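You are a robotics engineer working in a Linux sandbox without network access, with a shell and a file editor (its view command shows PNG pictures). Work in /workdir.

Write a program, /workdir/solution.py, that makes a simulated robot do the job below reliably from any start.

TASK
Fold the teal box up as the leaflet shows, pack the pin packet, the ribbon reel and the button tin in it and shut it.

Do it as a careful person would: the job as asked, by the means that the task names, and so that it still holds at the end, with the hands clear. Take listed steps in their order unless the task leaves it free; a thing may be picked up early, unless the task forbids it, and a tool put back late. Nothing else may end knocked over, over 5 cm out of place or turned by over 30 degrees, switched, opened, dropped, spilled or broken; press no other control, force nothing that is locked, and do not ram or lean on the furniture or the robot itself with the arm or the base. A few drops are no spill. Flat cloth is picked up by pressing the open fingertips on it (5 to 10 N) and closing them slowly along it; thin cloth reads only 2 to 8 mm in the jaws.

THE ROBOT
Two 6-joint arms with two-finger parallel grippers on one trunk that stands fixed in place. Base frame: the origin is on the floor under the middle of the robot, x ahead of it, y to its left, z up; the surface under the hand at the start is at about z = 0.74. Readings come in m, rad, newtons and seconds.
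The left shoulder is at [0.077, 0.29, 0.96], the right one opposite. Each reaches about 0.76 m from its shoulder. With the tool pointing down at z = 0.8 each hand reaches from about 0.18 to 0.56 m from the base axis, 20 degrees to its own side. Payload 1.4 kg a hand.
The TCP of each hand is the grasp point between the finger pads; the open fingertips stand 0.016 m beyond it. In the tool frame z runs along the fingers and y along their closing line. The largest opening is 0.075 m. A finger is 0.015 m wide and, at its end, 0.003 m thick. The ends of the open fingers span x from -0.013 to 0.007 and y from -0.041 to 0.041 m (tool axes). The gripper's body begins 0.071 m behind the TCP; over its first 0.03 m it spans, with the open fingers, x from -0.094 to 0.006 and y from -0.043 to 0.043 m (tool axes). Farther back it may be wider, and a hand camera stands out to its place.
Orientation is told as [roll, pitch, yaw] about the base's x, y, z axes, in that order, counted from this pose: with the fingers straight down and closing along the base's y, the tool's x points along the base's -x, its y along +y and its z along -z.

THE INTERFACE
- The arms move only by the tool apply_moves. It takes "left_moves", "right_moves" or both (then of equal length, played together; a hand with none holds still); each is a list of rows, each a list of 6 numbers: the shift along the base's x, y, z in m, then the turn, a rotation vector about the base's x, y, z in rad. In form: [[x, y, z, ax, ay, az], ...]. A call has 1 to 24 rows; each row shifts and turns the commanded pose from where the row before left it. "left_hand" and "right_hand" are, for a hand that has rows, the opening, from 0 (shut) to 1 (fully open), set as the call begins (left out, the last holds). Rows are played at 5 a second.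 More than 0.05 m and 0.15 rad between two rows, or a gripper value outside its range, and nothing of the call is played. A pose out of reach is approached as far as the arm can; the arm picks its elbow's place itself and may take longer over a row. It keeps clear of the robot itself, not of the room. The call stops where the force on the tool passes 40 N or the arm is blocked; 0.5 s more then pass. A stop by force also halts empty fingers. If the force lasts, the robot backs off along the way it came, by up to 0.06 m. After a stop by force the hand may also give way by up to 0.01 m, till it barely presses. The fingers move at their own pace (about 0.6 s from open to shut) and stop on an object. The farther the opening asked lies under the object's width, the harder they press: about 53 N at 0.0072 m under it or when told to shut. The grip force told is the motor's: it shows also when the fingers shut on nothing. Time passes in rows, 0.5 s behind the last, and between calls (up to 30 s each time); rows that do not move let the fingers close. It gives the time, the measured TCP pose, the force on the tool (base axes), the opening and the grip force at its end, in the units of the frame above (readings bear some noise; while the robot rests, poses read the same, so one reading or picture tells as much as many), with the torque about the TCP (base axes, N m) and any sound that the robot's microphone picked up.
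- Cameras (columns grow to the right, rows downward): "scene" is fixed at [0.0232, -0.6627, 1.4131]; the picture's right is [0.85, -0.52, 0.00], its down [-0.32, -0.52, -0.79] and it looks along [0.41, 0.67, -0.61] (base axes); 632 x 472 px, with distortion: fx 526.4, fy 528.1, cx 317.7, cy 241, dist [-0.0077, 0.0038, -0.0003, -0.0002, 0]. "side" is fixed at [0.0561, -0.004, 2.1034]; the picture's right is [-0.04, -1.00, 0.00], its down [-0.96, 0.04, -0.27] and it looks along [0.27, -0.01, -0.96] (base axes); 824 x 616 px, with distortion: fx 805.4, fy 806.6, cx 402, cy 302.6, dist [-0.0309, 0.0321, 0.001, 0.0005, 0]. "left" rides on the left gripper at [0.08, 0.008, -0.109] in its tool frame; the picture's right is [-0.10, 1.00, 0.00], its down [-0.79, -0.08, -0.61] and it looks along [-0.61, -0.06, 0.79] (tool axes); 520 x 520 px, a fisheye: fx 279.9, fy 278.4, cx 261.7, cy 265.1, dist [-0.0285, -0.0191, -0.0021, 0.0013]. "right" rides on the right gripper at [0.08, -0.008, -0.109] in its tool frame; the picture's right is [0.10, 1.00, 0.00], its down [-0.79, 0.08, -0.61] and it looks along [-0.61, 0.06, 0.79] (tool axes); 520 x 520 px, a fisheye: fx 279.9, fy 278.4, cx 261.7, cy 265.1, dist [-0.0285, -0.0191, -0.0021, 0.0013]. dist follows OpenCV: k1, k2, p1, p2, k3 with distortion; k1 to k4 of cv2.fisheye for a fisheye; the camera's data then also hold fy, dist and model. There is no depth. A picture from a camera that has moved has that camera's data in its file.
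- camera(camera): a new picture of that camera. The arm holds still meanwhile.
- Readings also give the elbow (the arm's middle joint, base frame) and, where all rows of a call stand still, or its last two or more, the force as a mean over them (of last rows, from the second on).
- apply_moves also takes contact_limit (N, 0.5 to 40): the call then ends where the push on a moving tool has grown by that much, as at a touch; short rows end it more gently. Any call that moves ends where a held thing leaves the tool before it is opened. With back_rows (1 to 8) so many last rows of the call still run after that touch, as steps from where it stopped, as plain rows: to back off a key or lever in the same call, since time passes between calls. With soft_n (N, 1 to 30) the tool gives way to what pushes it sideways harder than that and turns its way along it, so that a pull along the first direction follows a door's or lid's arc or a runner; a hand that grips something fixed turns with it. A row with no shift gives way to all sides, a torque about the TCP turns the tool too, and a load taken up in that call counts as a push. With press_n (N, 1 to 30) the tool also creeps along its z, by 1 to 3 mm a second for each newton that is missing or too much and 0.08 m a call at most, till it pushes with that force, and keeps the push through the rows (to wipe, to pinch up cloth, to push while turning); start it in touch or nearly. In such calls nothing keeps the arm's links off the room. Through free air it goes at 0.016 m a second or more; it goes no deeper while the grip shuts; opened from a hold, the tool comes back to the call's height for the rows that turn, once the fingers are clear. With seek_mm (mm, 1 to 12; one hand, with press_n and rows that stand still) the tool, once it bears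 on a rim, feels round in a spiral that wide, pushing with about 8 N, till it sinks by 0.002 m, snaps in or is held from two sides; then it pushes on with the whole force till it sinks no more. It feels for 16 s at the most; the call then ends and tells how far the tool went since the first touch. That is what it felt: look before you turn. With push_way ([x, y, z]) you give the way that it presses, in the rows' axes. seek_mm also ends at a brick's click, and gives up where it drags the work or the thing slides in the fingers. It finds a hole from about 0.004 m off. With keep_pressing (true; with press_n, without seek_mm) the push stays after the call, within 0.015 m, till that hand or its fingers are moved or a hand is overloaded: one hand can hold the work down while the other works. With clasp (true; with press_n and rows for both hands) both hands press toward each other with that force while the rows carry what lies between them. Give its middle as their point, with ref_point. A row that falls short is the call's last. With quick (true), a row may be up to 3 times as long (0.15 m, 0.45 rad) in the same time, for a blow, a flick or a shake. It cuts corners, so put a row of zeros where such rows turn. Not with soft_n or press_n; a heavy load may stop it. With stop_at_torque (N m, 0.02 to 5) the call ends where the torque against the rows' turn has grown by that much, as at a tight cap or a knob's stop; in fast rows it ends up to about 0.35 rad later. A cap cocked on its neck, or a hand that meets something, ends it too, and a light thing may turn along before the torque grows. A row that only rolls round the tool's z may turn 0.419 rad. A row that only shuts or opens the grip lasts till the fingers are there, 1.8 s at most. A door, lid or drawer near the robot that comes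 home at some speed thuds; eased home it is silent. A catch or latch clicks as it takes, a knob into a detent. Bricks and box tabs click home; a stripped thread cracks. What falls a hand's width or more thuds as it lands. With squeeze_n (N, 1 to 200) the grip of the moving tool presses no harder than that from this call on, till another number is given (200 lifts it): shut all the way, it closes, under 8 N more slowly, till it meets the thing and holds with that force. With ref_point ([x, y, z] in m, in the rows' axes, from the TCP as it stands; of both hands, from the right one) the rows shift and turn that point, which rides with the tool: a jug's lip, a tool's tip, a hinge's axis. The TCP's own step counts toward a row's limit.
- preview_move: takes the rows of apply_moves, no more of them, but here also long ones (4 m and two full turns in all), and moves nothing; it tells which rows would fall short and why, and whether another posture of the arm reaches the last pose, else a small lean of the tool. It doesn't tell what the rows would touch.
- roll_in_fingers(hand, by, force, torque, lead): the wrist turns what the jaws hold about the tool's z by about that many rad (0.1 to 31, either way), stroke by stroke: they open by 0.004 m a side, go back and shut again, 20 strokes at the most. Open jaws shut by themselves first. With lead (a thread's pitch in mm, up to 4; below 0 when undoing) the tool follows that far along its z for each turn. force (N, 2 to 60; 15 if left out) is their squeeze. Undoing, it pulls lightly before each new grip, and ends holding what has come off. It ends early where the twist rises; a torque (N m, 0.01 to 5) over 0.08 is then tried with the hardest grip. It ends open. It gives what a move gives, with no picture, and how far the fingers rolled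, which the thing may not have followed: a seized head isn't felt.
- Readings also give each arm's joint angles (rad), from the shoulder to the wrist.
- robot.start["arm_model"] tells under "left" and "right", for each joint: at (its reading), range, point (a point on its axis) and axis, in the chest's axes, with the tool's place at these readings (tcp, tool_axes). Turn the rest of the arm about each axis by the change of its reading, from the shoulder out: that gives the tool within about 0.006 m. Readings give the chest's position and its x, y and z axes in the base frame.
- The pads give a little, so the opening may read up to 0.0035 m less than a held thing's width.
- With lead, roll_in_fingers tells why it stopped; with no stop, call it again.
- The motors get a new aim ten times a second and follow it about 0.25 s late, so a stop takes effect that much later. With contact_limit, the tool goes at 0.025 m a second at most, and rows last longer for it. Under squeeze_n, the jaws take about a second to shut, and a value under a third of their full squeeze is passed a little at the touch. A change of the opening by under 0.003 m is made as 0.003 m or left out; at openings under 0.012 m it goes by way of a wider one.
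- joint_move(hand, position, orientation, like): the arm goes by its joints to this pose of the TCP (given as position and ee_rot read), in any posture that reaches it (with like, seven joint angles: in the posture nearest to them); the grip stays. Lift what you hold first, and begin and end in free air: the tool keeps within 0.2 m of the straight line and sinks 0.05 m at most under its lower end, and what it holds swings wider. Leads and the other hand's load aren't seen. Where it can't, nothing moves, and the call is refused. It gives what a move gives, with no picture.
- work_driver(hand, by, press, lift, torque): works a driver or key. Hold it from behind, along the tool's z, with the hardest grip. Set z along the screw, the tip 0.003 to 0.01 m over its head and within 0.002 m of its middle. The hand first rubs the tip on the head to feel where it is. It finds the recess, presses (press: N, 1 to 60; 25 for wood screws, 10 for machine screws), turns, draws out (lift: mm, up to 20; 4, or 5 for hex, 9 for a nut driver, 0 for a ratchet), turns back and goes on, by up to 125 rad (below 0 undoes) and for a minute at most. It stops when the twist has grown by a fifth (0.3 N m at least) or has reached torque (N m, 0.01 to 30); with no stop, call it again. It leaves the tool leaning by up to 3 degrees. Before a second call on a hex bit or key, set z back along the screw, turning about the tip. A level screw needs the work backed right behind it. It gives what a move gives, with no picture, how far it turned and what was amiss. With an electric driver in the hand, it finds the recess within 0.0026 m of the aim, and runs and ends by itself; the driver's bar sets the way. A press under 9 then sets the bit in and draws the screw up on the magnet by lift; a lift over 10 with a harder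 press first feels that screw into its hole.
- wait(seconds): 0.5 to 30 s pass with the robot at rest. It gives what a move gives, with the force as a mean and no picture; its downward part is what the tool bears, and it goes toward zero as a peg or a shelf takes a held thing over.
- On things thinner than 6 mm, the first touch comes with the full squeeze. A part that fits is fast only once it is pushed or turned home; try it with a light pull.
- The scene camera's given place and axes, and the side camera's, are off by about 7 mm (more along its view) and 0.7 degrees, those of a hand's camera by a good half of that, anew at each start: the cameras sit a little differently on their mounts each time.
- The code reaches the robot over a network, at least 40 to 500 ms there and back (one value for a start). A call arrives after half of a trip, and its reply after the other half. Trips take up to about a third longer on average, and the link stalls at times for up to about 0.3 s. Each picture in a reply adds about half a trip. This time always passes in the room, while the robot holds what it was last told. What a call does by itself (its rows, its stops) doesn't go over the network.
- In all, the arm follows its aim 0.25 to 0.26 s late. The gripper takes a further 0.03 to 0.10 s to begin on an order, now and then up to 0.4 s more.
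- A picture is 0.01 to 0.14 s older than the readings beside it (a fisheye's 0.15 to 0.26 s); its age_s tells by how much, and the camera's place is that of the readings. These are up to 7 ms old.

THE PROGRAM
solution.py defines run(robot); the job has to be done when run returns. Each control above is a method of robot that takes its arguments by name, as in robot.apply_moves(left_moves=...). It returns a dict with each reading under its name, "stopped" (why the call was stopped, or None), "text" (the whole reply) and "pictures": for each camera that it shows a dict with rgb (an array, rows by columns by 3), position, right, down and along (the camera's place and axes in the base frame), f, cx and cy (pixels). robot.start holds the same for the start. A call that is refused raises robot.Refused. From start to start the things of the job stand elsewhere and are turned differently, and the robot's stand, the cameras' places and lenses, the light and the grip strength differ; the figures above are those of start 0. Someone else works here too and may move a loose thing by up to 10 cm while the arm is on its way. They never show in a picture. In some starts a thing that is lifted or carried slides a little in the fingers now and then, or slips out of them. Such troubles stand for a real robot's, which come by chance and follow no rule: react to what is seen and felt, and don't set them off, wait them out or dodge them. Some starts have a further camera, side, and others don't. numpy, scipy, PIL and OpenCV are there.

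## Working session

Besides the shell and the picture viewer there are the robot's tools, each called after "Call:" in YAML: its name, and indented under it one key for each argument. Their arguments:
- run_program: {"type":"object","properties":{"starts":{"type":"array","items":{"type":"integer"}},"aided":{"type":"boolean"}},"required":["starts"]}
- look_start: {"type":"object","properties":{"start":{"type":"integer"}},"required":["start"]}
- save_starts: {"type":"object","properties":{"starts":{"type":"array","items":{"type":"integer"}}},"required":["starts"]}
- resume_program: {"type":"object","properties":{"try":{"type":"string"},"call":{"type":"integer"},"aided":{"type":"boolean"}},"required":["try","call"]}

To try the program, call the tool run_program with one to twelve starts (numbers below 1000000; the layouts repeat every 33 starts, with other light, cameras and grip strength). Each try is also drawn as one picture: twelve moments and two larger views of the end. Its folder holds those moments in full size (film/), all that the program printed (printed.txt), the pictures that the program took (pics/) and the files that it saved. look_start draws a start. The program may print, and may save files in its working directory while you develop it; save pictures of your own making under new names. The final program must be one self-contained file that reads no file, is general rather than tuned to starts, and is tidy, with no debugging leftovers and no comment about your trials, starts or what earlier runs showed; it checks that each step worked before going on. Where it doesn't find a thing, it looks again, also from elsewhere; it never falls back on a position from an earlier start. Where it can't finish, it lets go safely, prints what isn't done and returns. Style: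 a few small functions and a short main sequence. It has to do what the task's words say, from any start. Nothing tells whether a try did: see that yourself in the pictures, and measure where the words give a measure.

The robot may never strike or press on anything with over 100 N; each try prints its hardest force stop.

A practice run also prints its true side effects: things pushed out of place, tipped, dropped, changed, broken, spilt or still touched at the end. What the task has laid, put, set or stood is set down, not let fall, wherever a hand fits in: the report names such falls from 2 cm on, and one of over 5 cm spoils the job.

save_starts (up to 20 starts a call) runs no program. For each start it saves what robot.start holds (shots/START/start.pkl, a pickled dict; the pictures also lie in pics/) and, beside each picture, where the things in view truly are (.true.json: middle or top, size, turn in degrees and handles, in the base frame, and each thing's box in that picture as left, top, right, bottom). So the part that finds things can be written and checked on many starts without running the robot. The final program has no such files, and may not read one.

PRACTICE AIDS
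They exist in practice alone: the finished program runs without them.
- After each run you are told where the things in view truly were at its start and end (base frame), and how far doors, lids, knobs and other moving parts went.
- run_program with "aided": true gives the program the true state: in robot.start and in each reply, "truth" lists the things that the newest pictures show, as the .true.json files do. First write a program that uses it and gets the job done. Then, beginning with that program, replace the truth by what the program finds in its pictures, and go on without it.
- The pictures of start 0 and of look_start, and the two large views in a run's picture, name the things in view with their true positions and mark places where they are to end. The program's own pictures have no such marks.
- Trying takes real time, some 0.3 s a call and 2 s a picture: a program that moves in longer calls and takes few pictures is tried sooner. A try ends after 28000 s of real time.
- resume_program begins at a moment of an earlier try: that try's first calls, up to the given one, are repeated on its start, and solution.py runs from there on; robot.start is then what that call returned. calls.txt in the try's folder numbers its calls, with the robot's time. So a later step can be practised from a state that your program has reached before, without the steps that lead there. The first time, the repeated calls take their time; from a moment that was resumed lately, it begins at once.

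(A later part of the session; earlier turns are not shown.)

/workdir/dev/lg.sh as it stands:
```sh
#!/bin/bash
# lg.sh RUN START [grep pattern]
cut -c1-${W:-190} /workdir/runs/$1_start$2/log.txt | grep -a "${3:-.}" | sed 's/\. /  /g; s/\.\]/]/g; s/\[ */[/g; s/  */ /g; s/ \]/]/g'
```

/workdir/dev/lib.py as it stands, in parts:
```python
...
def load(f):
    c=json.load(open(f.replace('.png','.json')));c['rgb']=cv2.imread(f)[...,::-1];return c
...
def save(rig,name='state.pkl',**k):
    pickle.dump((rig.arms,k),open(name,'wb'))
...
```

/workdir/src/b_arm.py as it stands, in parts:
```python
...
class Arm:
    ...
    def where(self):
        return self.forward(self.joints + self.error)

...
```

```bash
cd /workdir; cat dev/lp.sh; dev/lp.sh 079 15 729 770 | cut -c1-170
```

```text
#!/bin/bash
# lp.sh RUN START FROM TO: compact log of the late steps
W=230 /workdir/dev/lg.sh $1 $2 | awk -v a=$3 -v b=$4 '{n=$1; gsub(/[^0-9]/,"",n); if (n=="") n=m; m=n; if (n+0>=a && n+0<=b) print}' | grep -av "${5:-zzz}" | sed 's/F[89][0-9] //; s/Rim[0-9]* In[0-9]* //; s/LS[0-9]* //; s/RS[0-9]* //; s/[LR][FB][0-9]* *//g; s/[LR]W9[0-9] *//g; s/ tip/ /; s/ off/ /' | cut -c1-${C:-135}
L737 t1367 l s0.88 [419 -223 -189] d[3.1 1.4 -0.4] B47 Lid-2 Fl77 | /90 Fl77/64 B47/43
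 m738 step l [9 -20 22] [7 -2 -5] g75 f[2 -3 16] [416 -224 171] B43 Fl64 
L741 t1374 r s0.77 [419 -222 -190] d[3.1 2.1 -0.8] B46 Lid-2 Fl62 | /90
 m742 raise_lid r [23 216 157] [0 0 -1] g75 f[0 0 0] [416 -224 171] Lid2 Fl64 
 m743 raise_lid r [3 27 162] [3 2 -6] g75 f[0 2 1] [416 -224 171] Lid15 Fl64 
L744 t1384 r s0.86 [419 -222 -190] d[3.3 2.4 -0.6] B91 Lid14 Fl66 | /90 /90
 m745 pinch_flap r [2 29 160] [2 -3 -1] g56 f[-1 1 1] [416 -224 171] Lid19 Fl75 
 m746 pinch_flap r [2 34 156] [2 0 -1] g48 f[-1 0 2] [416 -224 171] Lid19 Fl98 
 m747 pinch_flap r [3 33 151] [3 -2 -3] g42 f[-1 -1 5] [416 -224 171] Lid20 Fl119 
 m748 pinch_flap r [3 35 153] [3 -1 -1] g38 f[-1 0 9] [416 -224 171] Lid18 Fl122 
 m749 pinch_flap r [3 34 153] [3 -2 -0] g38 f[2 0 6] [416 -224 171] Lid18 Fl122 
 m750 let_go l [8 -17 27] [-2 2 5] g75 f[0 -0 3] [416 -224 171] Lid18 Fl122 
 m751 let_go l [11 -39 30] [1 -3 -10] g75 f[-3 2 -1] [416 -224 171] Lid18 Fl122 
 m752 let_go l [5 -36 86] [-5 1 1] g75 f[-0 -0 0] [416 -224 171] Lid18 Fl122 
 m757 tuck_in r [-2 -47 54] [-2 -8 -3] g37 f[2 1 1] [423 -221 169] Lid82 Fl119 
 m758 insist r [-1 -46 50] [-1 -6 -7] g40 f[-3 -0 1] [421 -222 170] Lid84 Fl109 
 m759 insist r [-1 -47 56] [-1 -4 -4] g45 f[-3 -1 1] [421 -221 170] Lid85 Fl91 
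 m760 insist r [1 -47 59] [1 0 -3] g52 f[-2 -1 -0] [420 -221 170] Lid86 Fl90 
 m761 insist r [1 -49 63] [1 3 0] g60 f[-2 -1 1] [420 -221 170] Lid86 Fl90 
 m762 tuck_in r [2 -50 55] [2 4 6] g60 f[0 -0 24] [420 -221 170] Lid88 Fl89 
 m763 tuck_in r [1 -55 208] [1 -2 -1] g75 f[1 1 -0] [420 -221 170] Lid88 Fl90 
L766 t1426 r s0.91 [420 -221 -190] d[0.3 -0.1 0.2] B87 Lid89 Fl75 | Fl75/90 /90
mark shut: call 766 t1426
```

```bash
cd /workdir; dev/lp.sh 079 19 617 690 | cut -c1-170
```

```text
L617 t1142 l s0.91 [403 -174 -181] d[3.4 4.2 -0.1] B39 Lid4 Fl58 | Rim80/86 In98/92 /90 B39/43
mark pack: call 617 t1142
L622 t1148 l s0.90 [404 -174 -181] d[4 4.1 -0.2] B39 Lid4 Fl57 | Rim80/86 In98/92 /90 B39/43
 m623 step l [5 -19 21] [2 -2 -6] g75 f[1 -4 14] [400 -178 179] B43 
L628 t1157 r s0.82 [405 -172 -181] d[4.9 6.1 -0] B39 Lid4 Fl57 | In98/92 Rim80/86 /90
 m629 raise_lid r [23 218 152] [0 -3 1] g75 f[0 0 0] [400 -178 179] Fl60 
 m630 raise_lid r [6 26 164] [6 1 -4] g75 f[1 4 4] [400 -178 179] B91 Lid15 Fl60 
L631 t1164 r s0.86 [406 -171 -181] d[6 7 0.2] B91 Lid14 Fl62 | In99/92 Rim80/86 /90
[632] stopped in row 1 (right hand): the held thing left the tool; the commanded pose is now the measured one
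 m633 take_stop l [3 -17 21] [1 -3 -5] g75 f[1 -0 10] [405 -159 175] B91 Lid8 Fl100 
 m634 play r [4 30 159] [4 -2 -2] g56 f[1 -0 1] [405 -159 175] B90 Lid8 Fl100 
 m634 pinch_flap r [4 30 159] [4 -2 -2] g56 f[1 -0 1] [405 -159 175] B90 Lid8 Fl100 
 m635 pinch_flap r [5 35 152] [5 1 -6] g48 f[-0 -0 1] [405 -159 175] B90 Lid8 Fl121 
 m636 pinch_flap r [7 38 146] [7 3 -8] g42 f[-1 1 2] [405 -159 175] B88 Lid8 Fl133 
 m637 pinch_flap r [8 43 143] [8 7 -11] g35 f[1 0 6] [405 -159 175] B90 Lid2 Fl145 
 m638 pinch_flap r [8 43 143] [8 7 -11] g36 f[1 2 3] [405 -159 175] B90 Lid2 Fl145 
 m639 let_go l [2 -14 24] [-1 3 3] g75 f[1 -2 7] [405 -159 175] B90 Lid2 Fl145 
 m640 let_go l [3 -35 27] [0 -1 -12] g75 f[-1 2 -1] [405 -158 175] Lid2 Fl145 
 m641 let_go l [1 -32 79] [-2 2 -5] g75 f[-0 -1 -1] [406 -158 175] Lid2 Fl145 
 m646 tuck_in r [2 -39 69] [2 0 12] g37 f[0 -2 5] [409 -157 178] Lid74 Fl143 
 m647 insist r [2 -37 65] [2 2 8] g40 f[-2 -3 7] [408 -162 178] Lid77 Fl138 
 m648 insist r [1 -37 70] [1 6 10] g46 f[-2 -2 9] [408 -163 179] Lid75 Fl132 
 m649 insist r [1 -40 71] [1 7 10] g53 f[-1 -2 11] [408 -163 179] Lid75 Fl122 
 m650 insist r [1 -50 54] [1 2 -8] g60 f[-1 -0 2] [408 -164 179] Lid88 Fl91 
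 m651 tuck_in r [2 -51 44] [2 2 -5] g60 f[-2 0 21] [408 -164 179] Lid92 Fl89 
 m652 tuck_in r [1 -54 203] [1 -0 -6] g75 f[1 0 -1] [408 -163 179] Lid53 Fl87 
L657 t1208 r s0.74 [412 -160 -181] d[3.8 2.7 -0.3] B53 Lid48 Fl60 | Fl60/87 Lid48/53 Rim80/86 In99/93
L660 t1220 r s0.93 [416 -150 -181] d[7.8 13.4 0.3] B45 Lid58 Fl83 | Fl83/87 Lid58/53 B45/51 Rim80/86 In99/93
 m661 raise_lid r [24 110 205] [1 1 -3] g75 f[-0 0 1] [408 -163 179] B51 Lid53 Fl87 
 m662 raise_lid r [1 40 150] [1 4 -0] g75 f[2 1 0] [408 -163 179] B57 Lid57 Fl87 
L663 t1228 r s0.87 [415 -151 -181] d[6.5 11.5 0.3] B54 Lid60 Fl87 | Rim80/86 In99/93
 m664 pinch_flap r [3 43 145] [3 -0 1] g56 f[-1 -1 1] [408 -163 179] B58 Lid58 Fl87 
 m665 pinch_flap r [2 44 143] [2 -2 2] g48 f[2 -1 0] [408 -162 179] B54 Lid63 Fl94 
 m666 pinch_flap r [2 46 140] [2 -3 2] g41 f[-0 -1 0] [408 -162 179] B47 Lid71 Fl104 
 m667 pinch_flap r [1 49 139] [1 -0 2] g36 f[0 -0 1] [408 -162 179] B45 Lid72 Fl109 
 m668 pinch_flap r [1 49 139] [1 -0 2] g36 f[-1 0 2] [408 -162 179] B45 Lid72 Fl109 
 m669 tuck_in r [-8 -26 78] [-8 13 21] g36 f[2 3 7] [419 -83 -179] B51 Lid72 Fl94 
 m670 insist r [-8 -24 77] [-8 15 20] g40 f[-3 -1 9] [418 -83 -178] B49 Lid72 Fl93 
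 m671 insist r [-8 -16 74] [-8 26 14] g44 f[-5 2 10] [417 -82 -178] B34 Lid80 Fl92 
 m672 insist r [6 -39 61] [6 8 -1] g51 f[-1 1 7] [423 -43 171] Lid103 Fl91 
 m673 insist r [6 -47 64] [6 5 2] g60 f[-2 1 8] [428 -39 168] Lid102 Fl90 
 m674 tuck_in r [7 -45 60] [7 8 11] g60 f[1 -1 27] [428 -39 168] Lid103 Fl93 
 m675 tuck_in r [-2 -54 209] [-2 -1 0] g75 f[2 0 -0] [436 -35 169] B20 Lid57 Fl87 
L677 t1255 r s0.08 [415 -151 -181] d[-21.5 -116.5 10.3] B88 Lid92 Fl87 | Lid92/57 B88/20
L678 t1255 r s0.06 [415 -151 -181] d[-21.5 -116.5 10.3] B88 Lid92 Fl87 | Lid92/57 B88/20
L683 t1262 r s0.58 [516 -31 -139] d[80 4.3 51.6] B69 Lid113 Fl75 | Fl75/87 Lid113/57 B69/20
mark shut: call 683 t1262
```

```bash
cd /workdir; ls runs/079_start15 | grep -v pkl; ls runs/079_start15/film; ls runs/079_start15/pics | tail -5; cat runs/079_start15/printed.txt | tail -5
```

```text
calls.txt
film
film.png
log.txt
pics
printed.txt
solution.py
00_0s.png
01_36s.png
02_91s.png
03_142s.png
04_224s.png
05_314s.png
06_499s.png
07_686s.png
08_847s.png
09_992s.png
10_1225s.png
11_1427s.png
802_right.png
805_right.json
805_right.png
827_right.json
827_right.png
t1426 F91 Rim80 In98 B87 Lid89 Fl75 LS90 LF93 LB92 LW94 RS90 RF89 RB88 RW98
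```

```bash
cd /workdir; python3 -c "
from PIL import Image
a=Image.open('runs/079_start15/pics/827_right.png') if __import__('os').path.exists('runs/079_start15/pics/827_right.png') else None
import glob
fs=sorted(glob.glob('runs/079_start15/pics/*.png'));print(fs[-4:])
ims=[Image.open(f).convert('RGB') for f in fs[-3:]]+[Image.open('runs/079_start15/film/11_1427s.png').convert('RGB')]
print([i.size for i in ims])
W=sum(i.size[0] for i in ims[:3]);o=Image.new('RGB',(W,520+ims[3].size[1]))
x=0
for i in ims[:3]: o.paste(i,(x,0));x+=i.size[0]
o.paste(ims[3],(0,520));o.save('view/o.png')
"; dev/lp.sh 079 15 606 737 | grep -a "set_down\|L[0-9]*.* [lr] s\|TROUBLE" | tail -12 | cut -c1-150; tail -c 1500 runs/079_start15/calls.txt
```

```text
['runs/079_start15/pics/798_left.png', 'runs/079_start15/pics/802_right.png', 'runs/079_start15/pics/805_right.png', 'runs/079_start15/pics/827_right.png']
[(520, 520), (520, 520), (520, 520), (640, 400)]
 m690 set_down r [-34 33 82] [-7 -5 5] g57 f[0 -0 -1] [415 -224 171] B43 Lid2 
 m691 set_down r [-30 35 131] [-2 -3 3] g75 f[-0 0 -2] [415 -224 171] B43 Lid2 
L692 t1289 r s0.81 [418 -220 -189] d[3.4 4 -0.4] B46 Lid-2 Fl39 | /90 LS92/89 Lid-2/2 /90
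 TROUBLE the button tin has moved
L714 t1328 r s0.84 [419 -221 -189] d[4.3 2.6 -0.5] B46 Lid-2 Fl78 | /90 /90
 m719 set_down r [-27 -31 3] [3 -0 -2] g48 f[0 2 4] [415 -224 171] B43 
 m720 set_down r [-25 -31 3] [5 -0 -2] g56 f[1 1 9] [416 -224 171] B43 
 m721 set_down r [-30 -33 83] [-5 -2 5] g56 f[-1 1 -1] [416 -224 171] B43 
 m722 set_down r [-27 -33 132] [-1 -1 5] g75 f[1 0 -1] [416 -224 171] B43 
L723 t1342 r s0.92 [419 -221 -189] d[3.3 2.9 -0.5] B46 Lid-2 Fl78 | /90 B46/43 /90
 TROUBLE the pin packet has moved
L737 t1367 l s0.88 [419 -223 -189] d[3.1 1.4 -0.4] B47 Lid-2 Fl77 | /90 Fl77/64 B47/43
ply_moves
706 1310.8 s apply_moves
707 1312.4 s apply_moves
708 1318.4 s apply_moves
709 1323.8 s apply_moves
710 1325.1 s apply_moves
711 1326.2 s apply_moves
712 1327.3 s apply_moves
713 1328.3 s apply_moves
714 1328.5 s camera
715 1331.2 s apply_moves
716 1332.3 s apply_moves
717 1333.4 s apply_moves
718 1334.5 s apply_moves
719 1337.4 s apply_moves
720 1338.5 s apply_moves
721 1340.4 s apply_moves
722 1342.0 s apply_moves
723 1342.2 s camera
724 1345.4 s apply_moves
725 1346.5 s apply_moves
726 1347.8 s apply_moves
727 1348.9 s apply_moves
728 1350.0 s apply_moves
729 1350.1 s camera
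730 1355.7 s apply_moves
731 1356.8 s apply_moves
732 1362.5 s apply_moves
733 1363.4 s apply_moves
734 1364.7 s apply_moves
735 1365.8 s apply_moves
736 1366.8 s apply_moves
737 1367.0 s camera
738 1370.3 s apply_moves
739 1373.2 s apply_moves
740 1374.3 s apply_moves
741 1374.4 s camera
742 1378.6 s apply_moves
743 1383.5 s apply_moves
744 1383.7 s camera
745 1389.5 s apply_moves
746 1390.6 s apply_moves
747 1391.6 s apply_moves
748 1393.0 s apply_moves
749 1394.1 s apply_moves
750 1395.4 s apply_moves
751 1396.5 s apply_moves
752 1397.5 s apply_moves
753 1403.4 s apply_moves
754 1404.5 s apply_moves
755 1405.5 s apply_moves
756 1406.6 s apply_moves
757 1410.5 s apply_moves
758 1411.8 s apply_moves
759 1413.5 s apply_moves
760 1415.1 s apply_moves
761 1416.6 s apply_moves
762 1419.3 s apply_moves
763 1422.6 s apply_moves
764 1425.2 s apply_moves
765 1426.2 s apply_moves
766 1426.4 s camera
```

View /workdir/view/o.png

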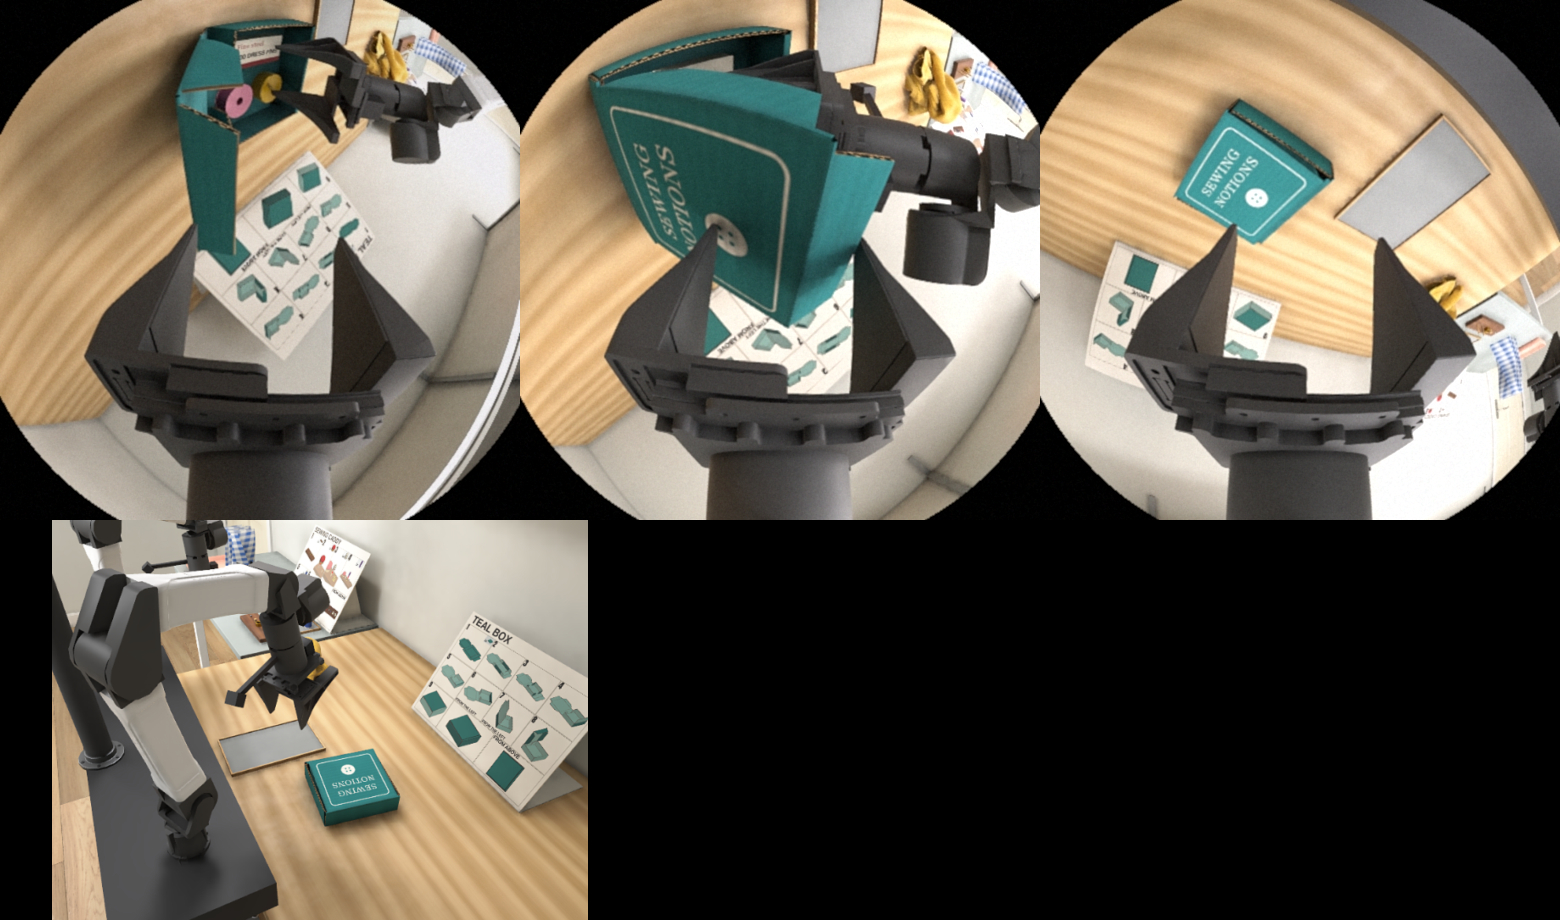

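```bash
cd /workdir; python3 -c "
from PIL import Image
import glob
fs=sorted(glob.glob('runs/079_start15/pics/*.png'));print(fs[-8:])
ims=[Image.open(f).convert('RGB') for f in fs[-6:-2]]
o=Image.new('RGB',(520*4,520))
for k,i in enumerate(ims): o.paste(i,(520*k,0))
o.save('view/o.png')
"; dev/lp.sh 079 15 606 737 | grep -a "L[0-9]*.* [lr] s\|TROUBLE\|stopped" | cut -c1-110
```

```text
['runs/079_start15/pics/760_right.png', 'runs/079_start15/pics/774_right.png', 'runs/079_start15/pics/783_right.png', 'runs/079_start15/pics/789_right.png', 'runs/079_start15/pics/798_left.png', 'runs/079_start15/pics/802_right.png', 'runs/079_start15/pics/805_right.png', 'runs/079_start15/pics/827_right.png']
L606 t1144 r s0.69 [408 -204 -187] d[1.8 2.6 -0.7] B49 Lid-2 Fl39 | Fl39/64 /90 B49/45
 TROUBLE the pin packet has moved
L633 t1191 r s0.64 [411 -140 -182] d[7.3 8.2 1.2] B49 Lid-2 Fl39 LW114 | B49/43 Lid-2/3 LW114/90 Fl39/64
L636 t1198 r s0.67 [410 -142 -183] d[5.6 6.4 0.4] B48 Lid-2 Fl39 | B48/43 Lid-2/3
L642 t1208 r s0.68 [408 -143 -183] d[4.3 5.2 0] B47 Lid-2 Fl39 | B47/43 /90
L648 t1218 r s0.81 [408 -143 -183] d[3 6.4 -0.2] B47 Lid-2 Fl39 | B47/43 Lid-2/3
L651 t1226 r s0.83 [408 -143 -183] d[2.6 5.9 -0.4] B47 Lid-2 Fl39 | /90 B47/43
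L657 t1234 r s0.85 [417 -221 -189] d[2.3 3.5 -0.4] B47 Lid-2 Fl39 | /90 B47/43
 TROUBLE the ribbon reel has moved
 TROUBLE the ribbon reel has moved
L686 t1279 r s0.80 [418 -220 -189] d[3.3 3.6 -0.4] B45 Lid-2 Fl39 | LS92/89 /90 Lid-2/2 /90
L692 t1289 r s0.81 [418 -220 -189] d[3.4 4 -0.4] B46 Lid-2 Fl39 | /90 LS92/89 Lid-2/2 /90
 TROUBLE the button tin has moved
L714 t1328 r s0.84 [419 -221 -189] d[4.3 2.6 -0.5] B46 Lid-2 Fl78 | /90 /90
L723 t1342 r s0.92 [419 -221 -189] d[3.3 2.9 -0.5] B46 Lid-2 Fl78 | /90 B46/43 /90
 TROUBLE the pin packet has moved
L737 t1367 l s0.88 [419 -223 -189] d[3.1 1.4 -0.4] B47 Lid-2 Fl77 | /90 Fl77/64 B47/43
```

View /workdir/view/o.png

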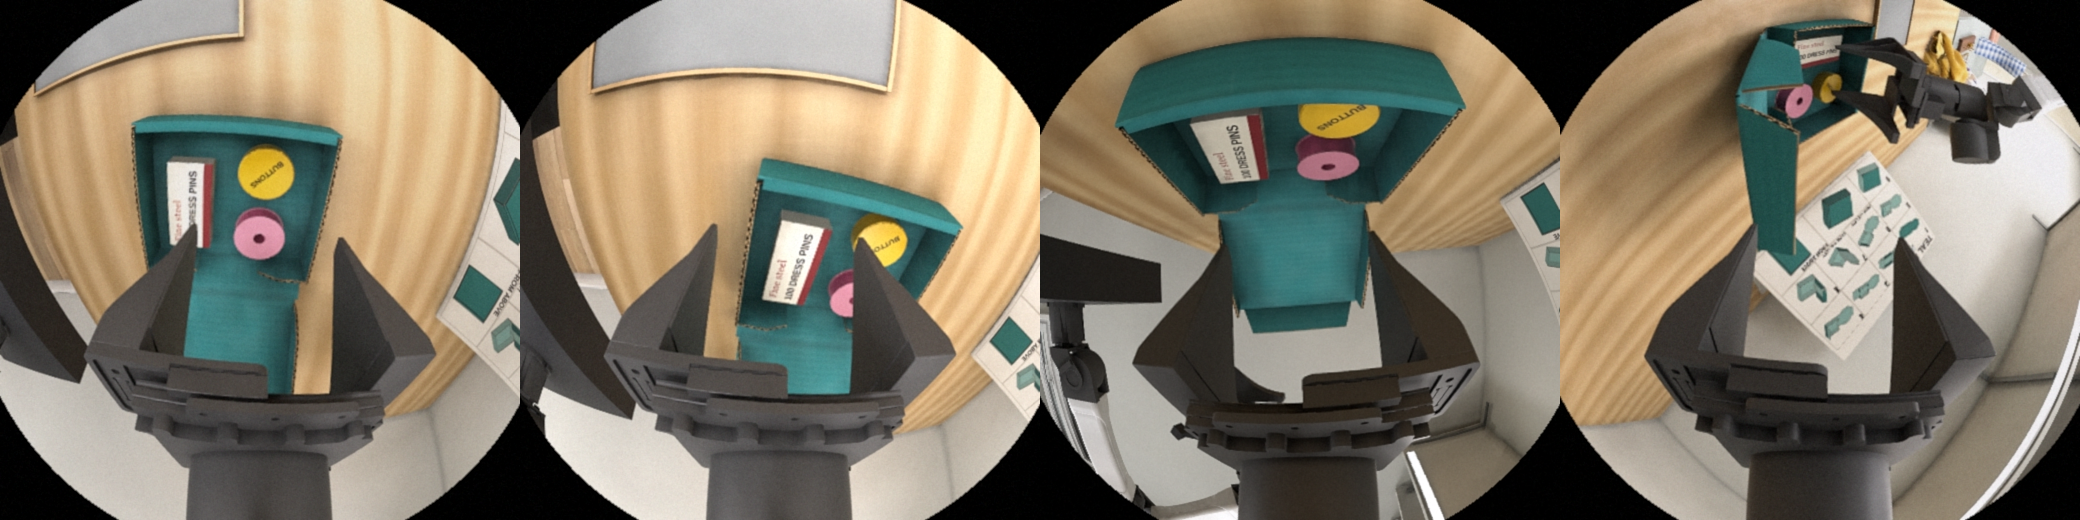

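```bash
cd /workdir; python3 -c "
from PIL import Image
i=Image.open('runs/079_start15/film.png');print(i.size);w,h=i.size
i.crop((0,int(h*0.58),w,h)).save('view/o.png')"
```

```text
(1280, 1000)
```

View /workdir/view/o.png

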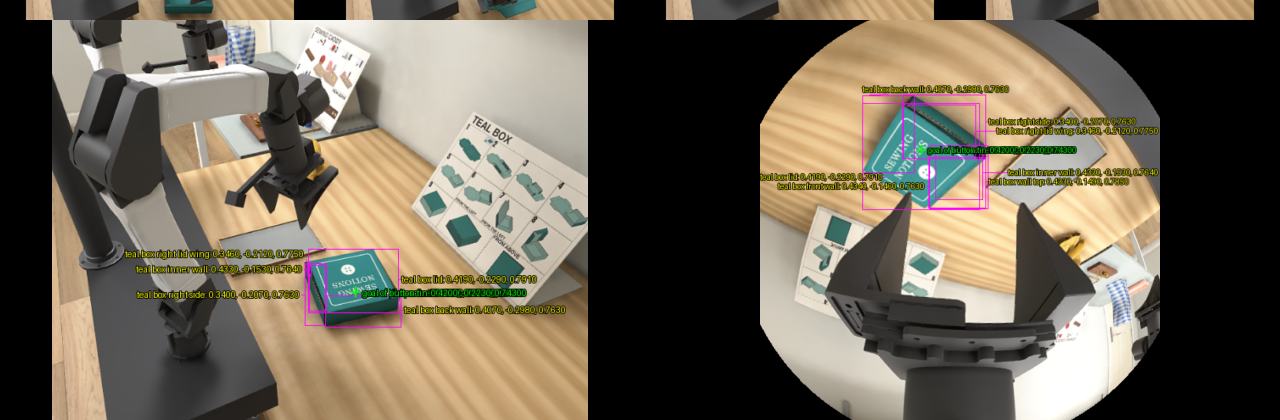

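```bash
cd /workdir; for a in "2 636 690" "7 540 600" "25 569 620"; do echo "== $a"; dev/lp.sh 079 $a 'let_go' | cut -c1-105; done
```

```text
== 2 636 690
L641 t1388 r s0.90 [396 -114 -172] d[4.5 12.4 1.5] B41 Lid2 Fl65 | Rim80/84 In99/95
 m642 drag r [-1 -72 24] [-1 1 2] g45 f[-0 -1 2] [391 -126 -173] B40 
 m643 drag r [-1 -73 23] [-1 0 1] g9 f[0 -1 5] [391 -127 -173] B40 
 m644 drag r [-10 -22 23] [-2 -2 1] g9 f[-2 -0 6] [395 -176 178] B40 
 m645 drag r [0 -74 20] [0 -1 -2] g45 f[-1 -0 0] [395 -176 178] B40 
 m646 drag r [0 -73 76] [0 -0 -1] g75 f[1 0 -2] [395 -176 178] B40 
L647 t1397 r s0.89 [401 -165 -180] d[6.1 10.9 1.7] B41 Lid2 Fl65 
L654 t1412 l s0.90 [400 -168 -180] d[5.3 8.3 1.8] B41 Lid2 Fl65 
 m655 step l [6 -22 22] [3 -4 -4] g75 f[2 -4 17] [395 -176 178] B40 Fl66 
L658 t1421 r s0.79 [401 -166 -180] d[6.1 10.1 1.7] B42 Lid2 Fl65 
 m659 raise_lid r [20 221 153] [-3 0 0] g75 f[-0 1 1] [395 -176 178] Lid3 Fl66 
 m660 raise_lid r [3 26 163] [3 1 -5] g75 f[1 2 1] [395 -176 178] Lid15 Fl66 
L661 t1429 r s0.87 [402 -165 -180] d[7 10.8 2.1] B91 Lid15 Fl67 
 m662 pinch_flap r [4 29 157] [4 -2 -4] g56 f[2 -0 2] [395 -176 178] Lid19 Fl82 
 m663 pinch_flap r [4 33 153] [4 -1 -5] g48 f[-0 -1 3] [395 -176 178] Lid19 Fl107 
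 m664 pinch_flap r [4 31 151] [4 -4 -3] g42 f[-1 -1 5] [395 -176 178] Lid21 Fl118 
 m665 pinch_flap r [4 34 153] [4 -2 -1] g37 f[-0 -0 10] [395 -176 178] Lid19 Fl121 
 m666 pinch_flap r [4 33 154] [4 -3 1] g37 f[2 1 5] [395 -176 178] Lid19 Fl121 
 m672 tuck_in r [1 -44 53] [1 -5 -3] g36 f[3 1 1] [398 -176 177] Lid84 Fl118 
 m673 insist r [0 -43 51] [0 -4 -6] g40 f[-1 -2 2] [398 -176 177] Lid85 Fl110 
 m674 insist r [-0 -45 56] [-0 -2 -4] g44 f[-2 -1 1] [398 -175 178] Lid86 Fl91 
 m675 insist r [-0 -48 59] [-0 -0 -2] g51 f[-3 -1 -1] [398 -175 178] Lid87 Fl90 
 m676 insist r [-0 -49 62] [-0 3 0] g60 f[-2 -1 1] [398 -175 178] Lid87 Fl90 
 m677 tuck_in r [0 -51 45] [0 2 -4] g60 f[-0 -0 20] [398 -175 178] Lid94 Fl86 
 m678 tuck_in r [2 -55 207] [2 -1 -2] g75 f[3 0 -1] [398 -175 178] Lid95 Fl84 
L682 t1471 r s0.93 [402 -165 -180] d[4.5 10 1.7] B90 Lid90 Fl75 | Lid90/95 Fl75/84
mark shut: call 682 t1471
== 7 540 600
L540 t1143 l s0.89 [385 -199 -186] d[2.9 -2.2 -0.1] B44 Fl80 RW100 | Fl80/65 RW100/97 B44/40
mark pack: call 540 t1143
L549 t1160 r s0.84 [384 -198 -186] d[2 -1.3 0.1] B44 Fl80 RW100 | B44/40
 m550 drag r [2 -72 22] [2 1 -0] g45 f[-1 0 0] [382 -197 174] B40 Lid3 
 m551 drag r [1 -74 21] [1 -0 -1] g9 f[-2 1 4] [381 -199 174] B40 Lid3 
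 m552 drag r [-3 -109 22] [2 -2 -0] g9 f[0 0 1] [396 -164 -179] B40 Lid3 
 m553 drag r [2 -75 22] [2 -2 -0] g45 f[0 0 1] [396 -164 -179] B40 Lid3 
 m554 drag r [2 -75 74] [2 -1 -3] g75 f[0 0 -1] [396 -164 -179] B40 Lid3 
L555 t1170 r s0.85 [399 -164 -180] d[3.1 -0 -0.8] B45 Fl80 | B45/40
L562 t1185 l s0.90 [399 -165 -180] d[3.4 -1 -0.7] B43 Fl80 | Fl80/65
 m563 step l [7 -19 23] [4 -2 -4] g75 f[2 -4 15] [396 -164 -179] B40 Fl65 
L566 t1193 r s0.66 [400 -163 -180] d[3.8 1 -0.8] B42 Fl62 
 m567 raise_lid r [23 218 154] [1 -2 0] g75 f[0 0 -0] [396 -164 -179] Lid3 Fl65 
 m568 raise_lid r [5 26 164] [5 1 -4] g75 f[1 3 2] [396 -164 -179] Lid15 Fl65 
L569 t1208 r s0.78 [400 -162 -180] d[3.8 1.6 -0.5] B91 Lid17 Fl64 | /90
 m570 pinch_flap r [3 30 159] [3 -2 -2] g56 f[-1 1 2] [396 -164 -179] Lid19 Fl79 
 m571 pinch_flap r [4 33 154] [4 -1 -4] g48 f[0 -1 2] [396 -164 -179] Lid20 Fl106 
 m572 pinch_flap r [3 30 151] [3 -5 -3] g42 f[-1 -2 5] [396 -164 -179] Lid23 Fl116 
 m573 pinch_flap r [3 33 154] [3 -4 -0] g37 f[-1 -0 8] [396 -164 -179] Lid21 Fl119 
 m574 pinch_flap r [3 32 155] [3 -4 1] g37 f[2 -0 5] [396 -164 -179] Lid20 Fl119 
 m582 tuck_in r [-2 -47 54] [-2 -8 -3] g36 f[2 0 1] [402 -163 179] Lid83 Fl111 
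 m583 insist r [-3 -45 53] [-3 -5 -4] g40 f[-2 -2 2] [402 -163 179] Lid86 Fl100 
 m584 insist r [-0 -43 54] [-0 -0 -6] g44 f[-2 -2 1] [400 -164 -179] Lid88 Fl90 
 m585 insist r [3 -47 57] [3 -0 -5] g51 f[-3 -1 -1] [399 -161 -179] Lid88 Fl90 
 m586 insist r [2 -50 61] [2 2 -2] g60 f[-2 -1 0] [399 -161 -179] Lid88 Fl90 
 m587 tuck_in r [3 -52 45] [3 1 -4] g60 f[-2 -0 21] [399 -161 -179] Lid94 Fl86 
 m588 tuck_in r [-1 -56 207] [-1 -3 -2] g75 f[2 2 -2] [399 -161 -179] Lid95 Fl84 
L592 t1253 r s0.90 [400 -162 -179] d[1.5 -0.9 -0.5] B90 Lid96 Fl87 
mark shut: call 592 t1253
== 25 569 620
L573 t1256 l s0.86 [400 -164 -181] d[-4.8 -2.7 0.2] B26 Fl54 
 m574 step l [5 -18 23] [2 -0 -4] g75 f[1 -0 14] [405 -161 179] B27 
L579 t1268 r s0.85 [401 -161 -181] d[-3.7 -0.5 0.1] B26 Fl56 
 m580 raise_lid r [25 239 111] [3 -2 -2] g75 f[-1 1 1] [405 -161 179] Lid-2 Fl58 
 m582 raise_lid r [4 29 163] [4 4 -5] g75 f[0 3 4] [405 -161 179] B91 Lid13 Fl58 
L583 t1278 r s0.86 [403 -160 -181] d[-1.7 0.5 0.4] B91 Lid13 Fl59 
 m585 take_stop l [4 -19 24] [2 -1 -3] g75 f[-1 -0 13] [412 -145 179] B90 Lid7 Fl102 
 m586 play r [0 31 160] [0 -1 -1] g55 f[-2 1 2] [412 -145 179] B90 Lid8 Fl101 
 m586 pinch_flap r [0 31 160] [0 -1 -1] g55 f[-2 1 2] [412 -145 179] B90 Lid8 Fl101 
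 m587 pinch_flap r [1 35 156] [1 1 -2] g48 f[-1 -1 3] [412 -145 179] B90 Lid10 Fl116 
 m588 pinch_flap r [2 35 150] [2 -1 -5] g41 f[-1 -1 5] [412 -145 179] B89 Lid11 Fl130 
 m590 take_stop l [3 -21 23] [1 -3 -5] g75 f[-1 1 9] [412 -145 179] B90 Lid6 Fl138 
 m591 play r [2 38 150] [2 2 -4] g36 f[1 4 12] [412 -145 179] B90 Lid6 Fl138 
 m591 pinch_flap r [2 38 150] [2 2 -4] g36 f[1 4 12] [412 -145 179] B90 Lid6 Fl138 
 m592 pinch_flap r [2 38 150] [2 2 -3] g36 f[1 4 10] [412 -145 179] B90 Lid6 Fl138 
 m600 tuck_in r [-3 -46 67] [-3 -7 11] g37 f[2 -1 5] [417 -139 176] Lid78 Fl137 
 m601 insist r [-2 -38 67] [-2 2 10] g38 f[-2 -4 6] [415 -148 176] Lid78 Fl137 
 m602 insist r [0 -38 64] [0 4 4] g45 f[-2 -4 6] [413 -152 177] Lid81 Fl124 
 m603 insist r [0 -44 55] [0 3 -7] g53 f[-2 -2 4] [413 -153 177] Lid88 Fl102 
 m604 insist r [0 -48 53] [0 4 -9] g60 f[-3 0 -0] [413 -153 177] Lid91 Fl89 
 m605 tuck_in r [1 -49 44] [1 4 -5] g60 f[-1 -0 22] [413 -153 177] Lid92 Fl88 
 m606 tuck_in r [2 -53 203] [2 0 -6] g75 f[2 -0 -1] [413 -153 177] Lid95 Fl84 
L612 t1332 r s0.91 [410 -153 -183] d[-2.9 -0.5 -0.3] B88 Lid91 Fl75 | Lid91/95 Fl75/84
mark shut: call 612 t1332
```

```bash
cd /workdir; dev/lp.sh 079 30 457 600 'let_go' | cut -c1-125
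```

```text
L457 t888 r s0.83 [393 -174 -181] d[-0.6 4.9 0.4] B41 Lid4 Fl61 | Fl61/65
mark fold_lid: call 457 t888
 m469 pick_up l [-197 -376 27] [4 5 -10] g64 f[0 0 1] [394 -173 179] B42 Fl65 L
 m473 pick_up l [-198 -381 7] [2 -0 -3] g64 f[1 -0 3] [394 -173 179] B42 Fl65 L
 m474 pick_up l [-199 -382 7] [2 -1 -3] g41 f[1 1 5] [394 -173 179] B42 Fl65 L
 m475 put_in l [-201 -383 63] [-1 -2 -1] g41 f[-1 -0 -2] [394 -173 179] B42 Fl65 
L482 t936 l s0.07 [393 -174 -181] d[118.4 117.9 -34.6] B41 Lid4 Fl61 | Fl61/65 Lid4/-0
L487 t943 l s0.12 [393 -174 -181] d[118.4 117.9 -34.6] B41 Lid4 Fl61 | Fl61/65 Lid4/-0
L493 t950 l s0.56 [273 -293 -146] d[-1.6 -0.9 0.2] B40 Lid3 Fl61 | Fl61/65
[496] left hand out of reach, approached as far as the arm can: row 1 (row 1: the arm would meet the robot's body; short by 0
 m503 set_down l [-546 -232 4] [2 -3 -4] g41 f[-0 1 7] [276 -292 -146] Rim80 B41 Fl65 R
[504] left hand out of reach, approached as far as the arm can: row 1 (row 1: the arm can't take that pose from this posture;
 m504 set_down l [-545 -231 7] [0 0 0] g49 f[-0 -1 1] [276 -292 -146] Rim80 B41 Fl65 R
 TROUBLE a move was cut short: out of reach
L515 t989 r s0.84 [276 -291 -145] d[-0 0.8 1] B41 Lid3 Fl61 
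 m516 drag r [-79 -3 21] [3 -3 -3] g45 f[-0 -0 0] [276 -292 -146] B41 
 m517 drag r [-81 -3 21] [1 -3 -3] g2 f[1 -0 2] [275 -292 -145] B41 
 m518 drag r [-245 13 25] [-4 -2 2] g2 f[-1 0 1] [404 -166 180] B41 
 m519 drag r [-83 -4 22] [-1 -4 -1] g45 f[-0 1 -0] [404 -166 180] B40 
 m520 drag r [-79 -2 73] [3 -2 -5] g75 f[-0 -0 -1] [404 -166 180] B40 
L521 t999 r s0.87 [402 -164 -179] d[-2.2 2.5 0.5] B40 Lid3 Fl61 
 m531 pick_up l [-194 -367 40] [-1 0 4] g64 f[-0 1 1] [404 -166 180] B40 Fl65 L
 m533 pick_up l [-191 -366 9] [2 1 -1] g64 f[-1 -0 0] [404 -166 180] B40 Fl65 L
 m534 pick_up l [-191 -366 8] [2 1 -2] g41 f[1 0 3] [404 -166 180] B40 Fl65 L
 m535 put_in l [-192 -366 62] [1 1 -2] g41 f[-0 -0 -2] [404 -166 180] B40 Fl65 L
L542 t1036 l s0.84 [396 -170 -179] d[-3.5 0.9 0.8] B39 Lid3 Fl61 
 m547 set_down l [37 8 5] [1 -2 1] g41 f[-0 -0 8] [399 -171 180] B40 
[548] left hand out of reach, approached as far as the arm can: row 1 (row 1: the arm can't take that pose from this posture;
 m548 set_down l [37 9 7] [0 0 0] g49 f[0 -1 0] [399 -171 180] B40 
 TROUBLE a move was cut short: out of reach
 m557 pick_up l [-134 -421 37] [-0 1 -0] g72 f[-0 -1 0] [397 -169 180] B40 Fl65 L
 m558 pick_up l [-132 -421 12] [1 0 1] g72 f[-0 -0 1] [397 -169 180] B40 Fl65 L
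 m559 pick_up l [-133 -421 12] [0 1 0] g49 f[0 -1 3] [397 -169 180] B40 Fl65 L
[560] stopped in row 5 (left hand): the held thing left the tool; the commanded pose is now the measured one
 m560 put_in l [-132 -421 60] [0 0 0] g40 f[0 0 -1] [397 -169 180] B40 Fl65 L
 m561 set_down l [-132 -422 59] [-0 -0 -1] g58 f[-0 -0 0] [397 -169 180] B40 Fl65 L
 m562 set_down l [-133 -424 128] [-1 -2 -6] g58 f[1 -0 -1] [397 -169 180] B40 Fl65 L
 m563 set_down l [-131 -425 175] [1 -3 -9] g75 f[1 -2 -1] [397 -169 180] B40 Fl65 L
L564 t1074 l s0.00 [396 -170 -179] d[-1.5 -1.1 0.8] B39 Lid3 Fl61 | Fl61/65
 TROUBLE a move was cut short: stopped in row 5 (left hand): the held thing left the tool; the commanded pose is now the meas
 m571 pick_up l [-133 -422 36] [-0 1 -1] g72 f[0 0 0] [397 -169 180] B40 Fl65 L
 m572 pick_up l [-134 -421 11] [-1 2 0] g72 f[-0 -1 0] [397 -169 180] B40 Fl65 L
 m573 pick_up l [-133 -421 10] [-1 2 -2] g49 f[0 0 3] [397 -169 180] B40 Fl65 L
 m574 put_in l [-132 -423 59] [1 1 -6] g49 f[-0 -1 -0] [397 -169 180] B40 Fl65 L
L580 t1102 l s0.75 [395 -169 -179] d[-1.6 -0.2 0.7] B39 Lid3 Fl28 
 m583 set_down l [-28 40 5] [4 -2 -0] g49 f[0 -1 5] [397 -169 180] B40 
[584] left hand out of reach, approached as far as the arm can: row 1 (row 1: the arm can't take that pose from this posture;
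 m584 set_down l [-29 41 8] [0 0 0] g57 f[-2 1 1] [397 -169 180] B40 
 TROUBLE a move was cut short: out of reach
 TROUBLE the button tin has moved
 m596 pick_up l [-95 -494 32] [4 0 -4] g71 f[-0 -0 1] [456 146 -135] B39 
 m599 pick_up l [-98 -495 10] [0 -1 -0] g71 f[0 -0 1] [456 146 -135] B39 
 m600 pick_up l [-98 -495 8] [1 -1 -2] g48 f[0 -0 3] [456 146 -135] B39 
```

```bash
cd /workdir; sed -n '470,515p;584,600p' runs/079_start30/calls.txt | awk '{printf "%s:%s:%s ", $1,$2,substr($4,1,5)}'; echo; grep -a "^\[\(4[6-9]\|5\|6\)[0-9]*\]" runs/079_start30/log.txt | cut -c1-260 | tail -20; ls runs/079_start30/film; ls runs/079_start30/pics | tail -50 | grep png | tr '\n' ' '
```

```text
470:914.8:apply 471:916.0:apply 472:917.0:apply 473:918.6:apply 474:921.8:apply 475:923.6:apply 476:929.3:apply 477:930.9:apply 478:932.0:apply 479:933.6:apply 480:934.6:apply 481:935.8:apply 482:935.9:camer 483:939.4:apply 484:941.0:apply 485:942.1:apply 486:943.3:apply 487:943.4:camer 488:946.0:apply 489:947.0:apply 490:948.4:apply 491:949.4:apply 492:950.4:apply 493:950.4:camer 494:955.2:apply 495:956.2:apply 496:957.0:apply 497:958.0:apply 498:962.2:apply 499:963.1:joint 500:964.5:apply 501:965.4:apply 502:966.8:apply 503:969.6:apply 504:971.9:apply 505:972.9:apply 506:973.6:apply 507:974.6:apply 508:978.6:apply 509:979.4:joint 510:980.4:apply 511:981.4:apply 512:986.8:apply 513:987.7:apply 514:988.7:apply 515:988.8:camer 584:1111.1:apply 585:1114.1:apply 586:1119.6:apply 587:1122.0:apply 588:1122.9:apply 589:1123.8:joint 590:1125.2:apply 591:1126.4:apply 592:1126.5:camer 593:1129.0:apply 594:1129.9:apply 595:1130.0:camer 596:1132.0:apply 597:1132.9:apply 598:1134.1:apply 599:1135.7:apply 600:1138.9:apply 
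[63] right hand out of reach, approached as far as the arm can: row 1 (row 1: the arm can't take that pose from this posture; short by 0.0 m and 0.052 rad)
[496] left hand out of reach, approached as far as the arm can: row 1 (row 1: the arm would meet the robot's body; short by 0.018 m and 0.052 rad)
[504] left hand out of reach, approached as far as the arm can: row 1 (row 1: the arm can't take that pose from this posture; short by 0.0 m and 0.07 rad)
[548] left hand out of reach, approached as far as the arm can: row 1 (row 1: the arm can't take that pose from this posture; short by 0.0 m and 0.07 rad)
[560] stopped in row 5 (left hand): the held thing left the tool; the commanded pose is now the measured one
[584] left hand out of reach, approached as far as the arm can: row 1 (row 1: the arm can't take that pose from this posture; short by 0.0 m and 0.087 rad)
00_0s.png
01_41s.png
02_91s.png
03_146s.png
04_204s.png
05_306s.png
06_485s.png
07_678s.png
08_841s.png
09_981s.png
10_1209s.png
11_1383s.png
647_left.png 650_left.png 664_left.png 669_left.png 675_left.png 679_left.png 688_left.png 692_left.png 706_left.png 711_left.png 717_left.png 721_left.png 730_left.png 734_left.png 749_left.png 754_left.png 760_left.png 762_left.png 772_left.png 778_left.png 791_left.png 796_left.png 802_left.png 806_left.png 816_left.png 
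```

```bash
cd /workdir; ls runs/079_start30/pics | grep png | awk -F_ '$1>490 && $1<660' | tr '\n' ' '; cat > dev/pj.py <<'E'
import sys,glob,json
from PIL import Image
run,s=sys.argv[1:3];d=glob.glob(f'/workdir/runs/{run}_start{s}')[0]
fs=[glob.glob(f'{d}/pics/{n}_*.png')[0] if n.isdigit() else glob.glob(f'{d}/film/{n[1:]}_*.png')[0] for n in sys.argv[3:]]
ims=[Image.open(f).convert('RGB') for f in fs];ims=[i.resize((int(i.size[0]*440/i.size[1]),440)) for i in ims]
o=Image.new('RGB',(sum(i.size[0] for i in ims),440));x=0
for i in ims: o.paste(i,(x,0));x+=i.size[0]
o.save('/workdir/view/o.png')
E
cd dev; python3 - <<'E'
from lib import *
import pickle
d,n=pickle.load(open('/workdir/runs/079_start30/job482.pkl','rb'))
a=d['arms']['left'];print(a.joints.round(2),a.where().round(2),d['goods'])
d,n=pickle.load(open('/workdir/runs/079_start30/job542.pkl','rb'))
a=d['arms']['left'];print(a.joints.round(2),a.where().round(2))
E
```

```text
498_right.png 501_right.png 508_right.png 519_left.png 534_left.png 539_left.png 545_left.png 568_right.png 574_right.png 583_left.png 596_left.png 610_left.png 618_left.png 624_left.png 635_left.png 647_left.png 650_left.png [-1.   0.9  1.2  0.5  0.3  0.5] [[   0.     1.     0.   357.1]
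 [   0.8   -0.    -0.6 -175.7]
 [  -0.6    0.    -0.8  815.5]
 [   0.     0.     0.     1. ]] {'pin packet': array([[ -0.6,   0.8,   0. , 596. ],
       [ -0.8,  -0.6,   0. , 202. ],
       [  0. ,   0. ,   1. , 756. ],
       [  0. ,   0. ,   0. ,   1. ]]), 'button tin': array([[  1.,   0.,   0., 484.],
       [  0.,   1.,   0., 303.],
       [  0.,   0.,   1., 756.],
       [  0.,   0.,   0.,   1.]]), 'ribbon reel': array([[  1.,   0.,   0., 537.],
       [  0.,   1.,   0., 250.],
       [  0.,   0.,   1., 756.],
       [  0.,   0.,   0.,   1.]])}
[-1.   1.   0.9  0.7  0.3  0.5] [[  -0.     1.     0.   366.2]
 [   0.9    0.    -0.5 -165.8]
 [  -0.5   -0.    -0.9  816.6]
 [   0.     0.     0.     1. ]]
```

```bash
cd /workdir; for f in runs/07[0-9]_start*/log.txt; do grep -a -A1 "out of reach, appr" $f | grep -av "^--" | sed 's/hand out of reach, approached as far as the arm can//; s/the arm can.t take that pose from this posture/POSTURE/' | cut -c1-120 | sed "s|^|$(dirname $f | cut -c6-) |"; done | head -50
```

```text
073_start26 [431] left : row 1 (row 1: POSTURE; short by 0.0 m and 0.07 rad)
073_start26   m431 put_in l tip[38.  9.  7.] off[0. 0. 0.] g49 f[-0.  1.  1.] [ 318. -348.  177.] F29 Rim43 In36 Fl57 LS84 LF91 RS84
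073_start26 [463] right : row 15 (row 15: the arm would meet the other arm; short by 0.012 m and 0.0 rad)
073_start26   TROUBLE a move was cut short: out of reach
073_start26 [464] right : row 1 (row 1: the arm would meet the other arm; short by 0.031 m and 0.035 rad)
073_start26   TROUBLE a move was cut short: out of reach
073_start26 [465] right : row 1 (row 1: the arm would meet the other arm; short by 0.032 m and 0.017 rad)
073_start26   TROUBLE a move was cut short: out of reach
073_start26 [466] right : row 1 (row 1: the arm would meet the other arm; short by 0.033 m and 0.017 rad)
073_start26   TROUBLE a move was cut short: out of reach
073_start26 [467] right : row 1 (row 1: the arm would meet the other arm; short by 0.031 m and 0.017 rad)
073_start26   TROUBLE a move was cut short: out of reach
078_start1 [55] right : row 1 (row 1: POSTURE; short by 0.0 m and 0.052 rad)
078_start1   m55 drag r tip[84. -4. 29.] off[0. 0. 0.] g45 f[-1. -0. -0.] [ 377. -346.  -20.] RS58
078_start30 [62] right : row 1 (row 1: POSTURE; short by 0.0 m and 0.07 rad)
078_start30   m62 drag r tip[78. -9. 27.] off[0. 0. 0.] g45 f[-0. -1.  1.] [ 370. -350.  -21.] RS56
079_start2 [541] left : row 1 (row 1: POSTURE; short by 0.0 m and 0.087 rad)
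079_start2   m541 set_down l tip[38.  8.  5.] off[0. 0. 0.] g49 f[-1. -0.  0.] [ 389. -180. -180.] F89 Rim84 In95 B43 LS89 LF90 LB9
079_start30 [63] right : row 1 (row 1: POSTURE; short by 0.0 m and 0.052 rad)
079_start30   m63 drag r tip[82. -5. 28.] off[0. 0. 0.] g45 f[-0. -0.  0.] [ 375. -349.  -21.] RS60
079_start30 [496] left : row 1 (row 1: the arm would meet the robot's body; short by 0.018 m and 0.052 rad)
079_start30   m503 set_down l tip[-546. -232.    4.] off[ 2. -3. -4.] g41 f[-0.  1.  7.] [ 276. -292. -146.] Rim80 B41 Fl65 LB91 LW9
079_start30 [504] left : row 1 (row 1: POSTURE; short by 0.0 m and 0.07 rad)
079_start30   m504 set_down l tip[-545. -231.    7.] off[0. 0. 0.] g49 f[-0. -1.  1.] [ 276. -292. -146.] Rim80 B41 Fl65 LB91 LW90 R
079_start30 [548] left : row 1 (row 1: POSTURE; short by 0.0 m and 0.07 rad)
079_start30   m548 set_down l tip[37.  9.  7.] off[0. 0. 0.] g49 f[ 0. -1.  0.] [ 399. -171.  180.] F89 Rim80 In99 B40 LS89 LF90 LB9
079_start30 [584] left : row 1 (row 1: POSTURE; short by 0.0 m and 0.087 rad)
079_start30   m584 set_down l tip[-29.  41.   8.] off[0. 0. 0.] g57 f[-2.  1.  1.] [ 397. -169.  180.] F89 Rim80 In99 B40 LS89 LF90 
```

```bash
cd /workdir; python3 dev/pj.py 079 30 519 534 539 545
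```

```text
(no output)
```

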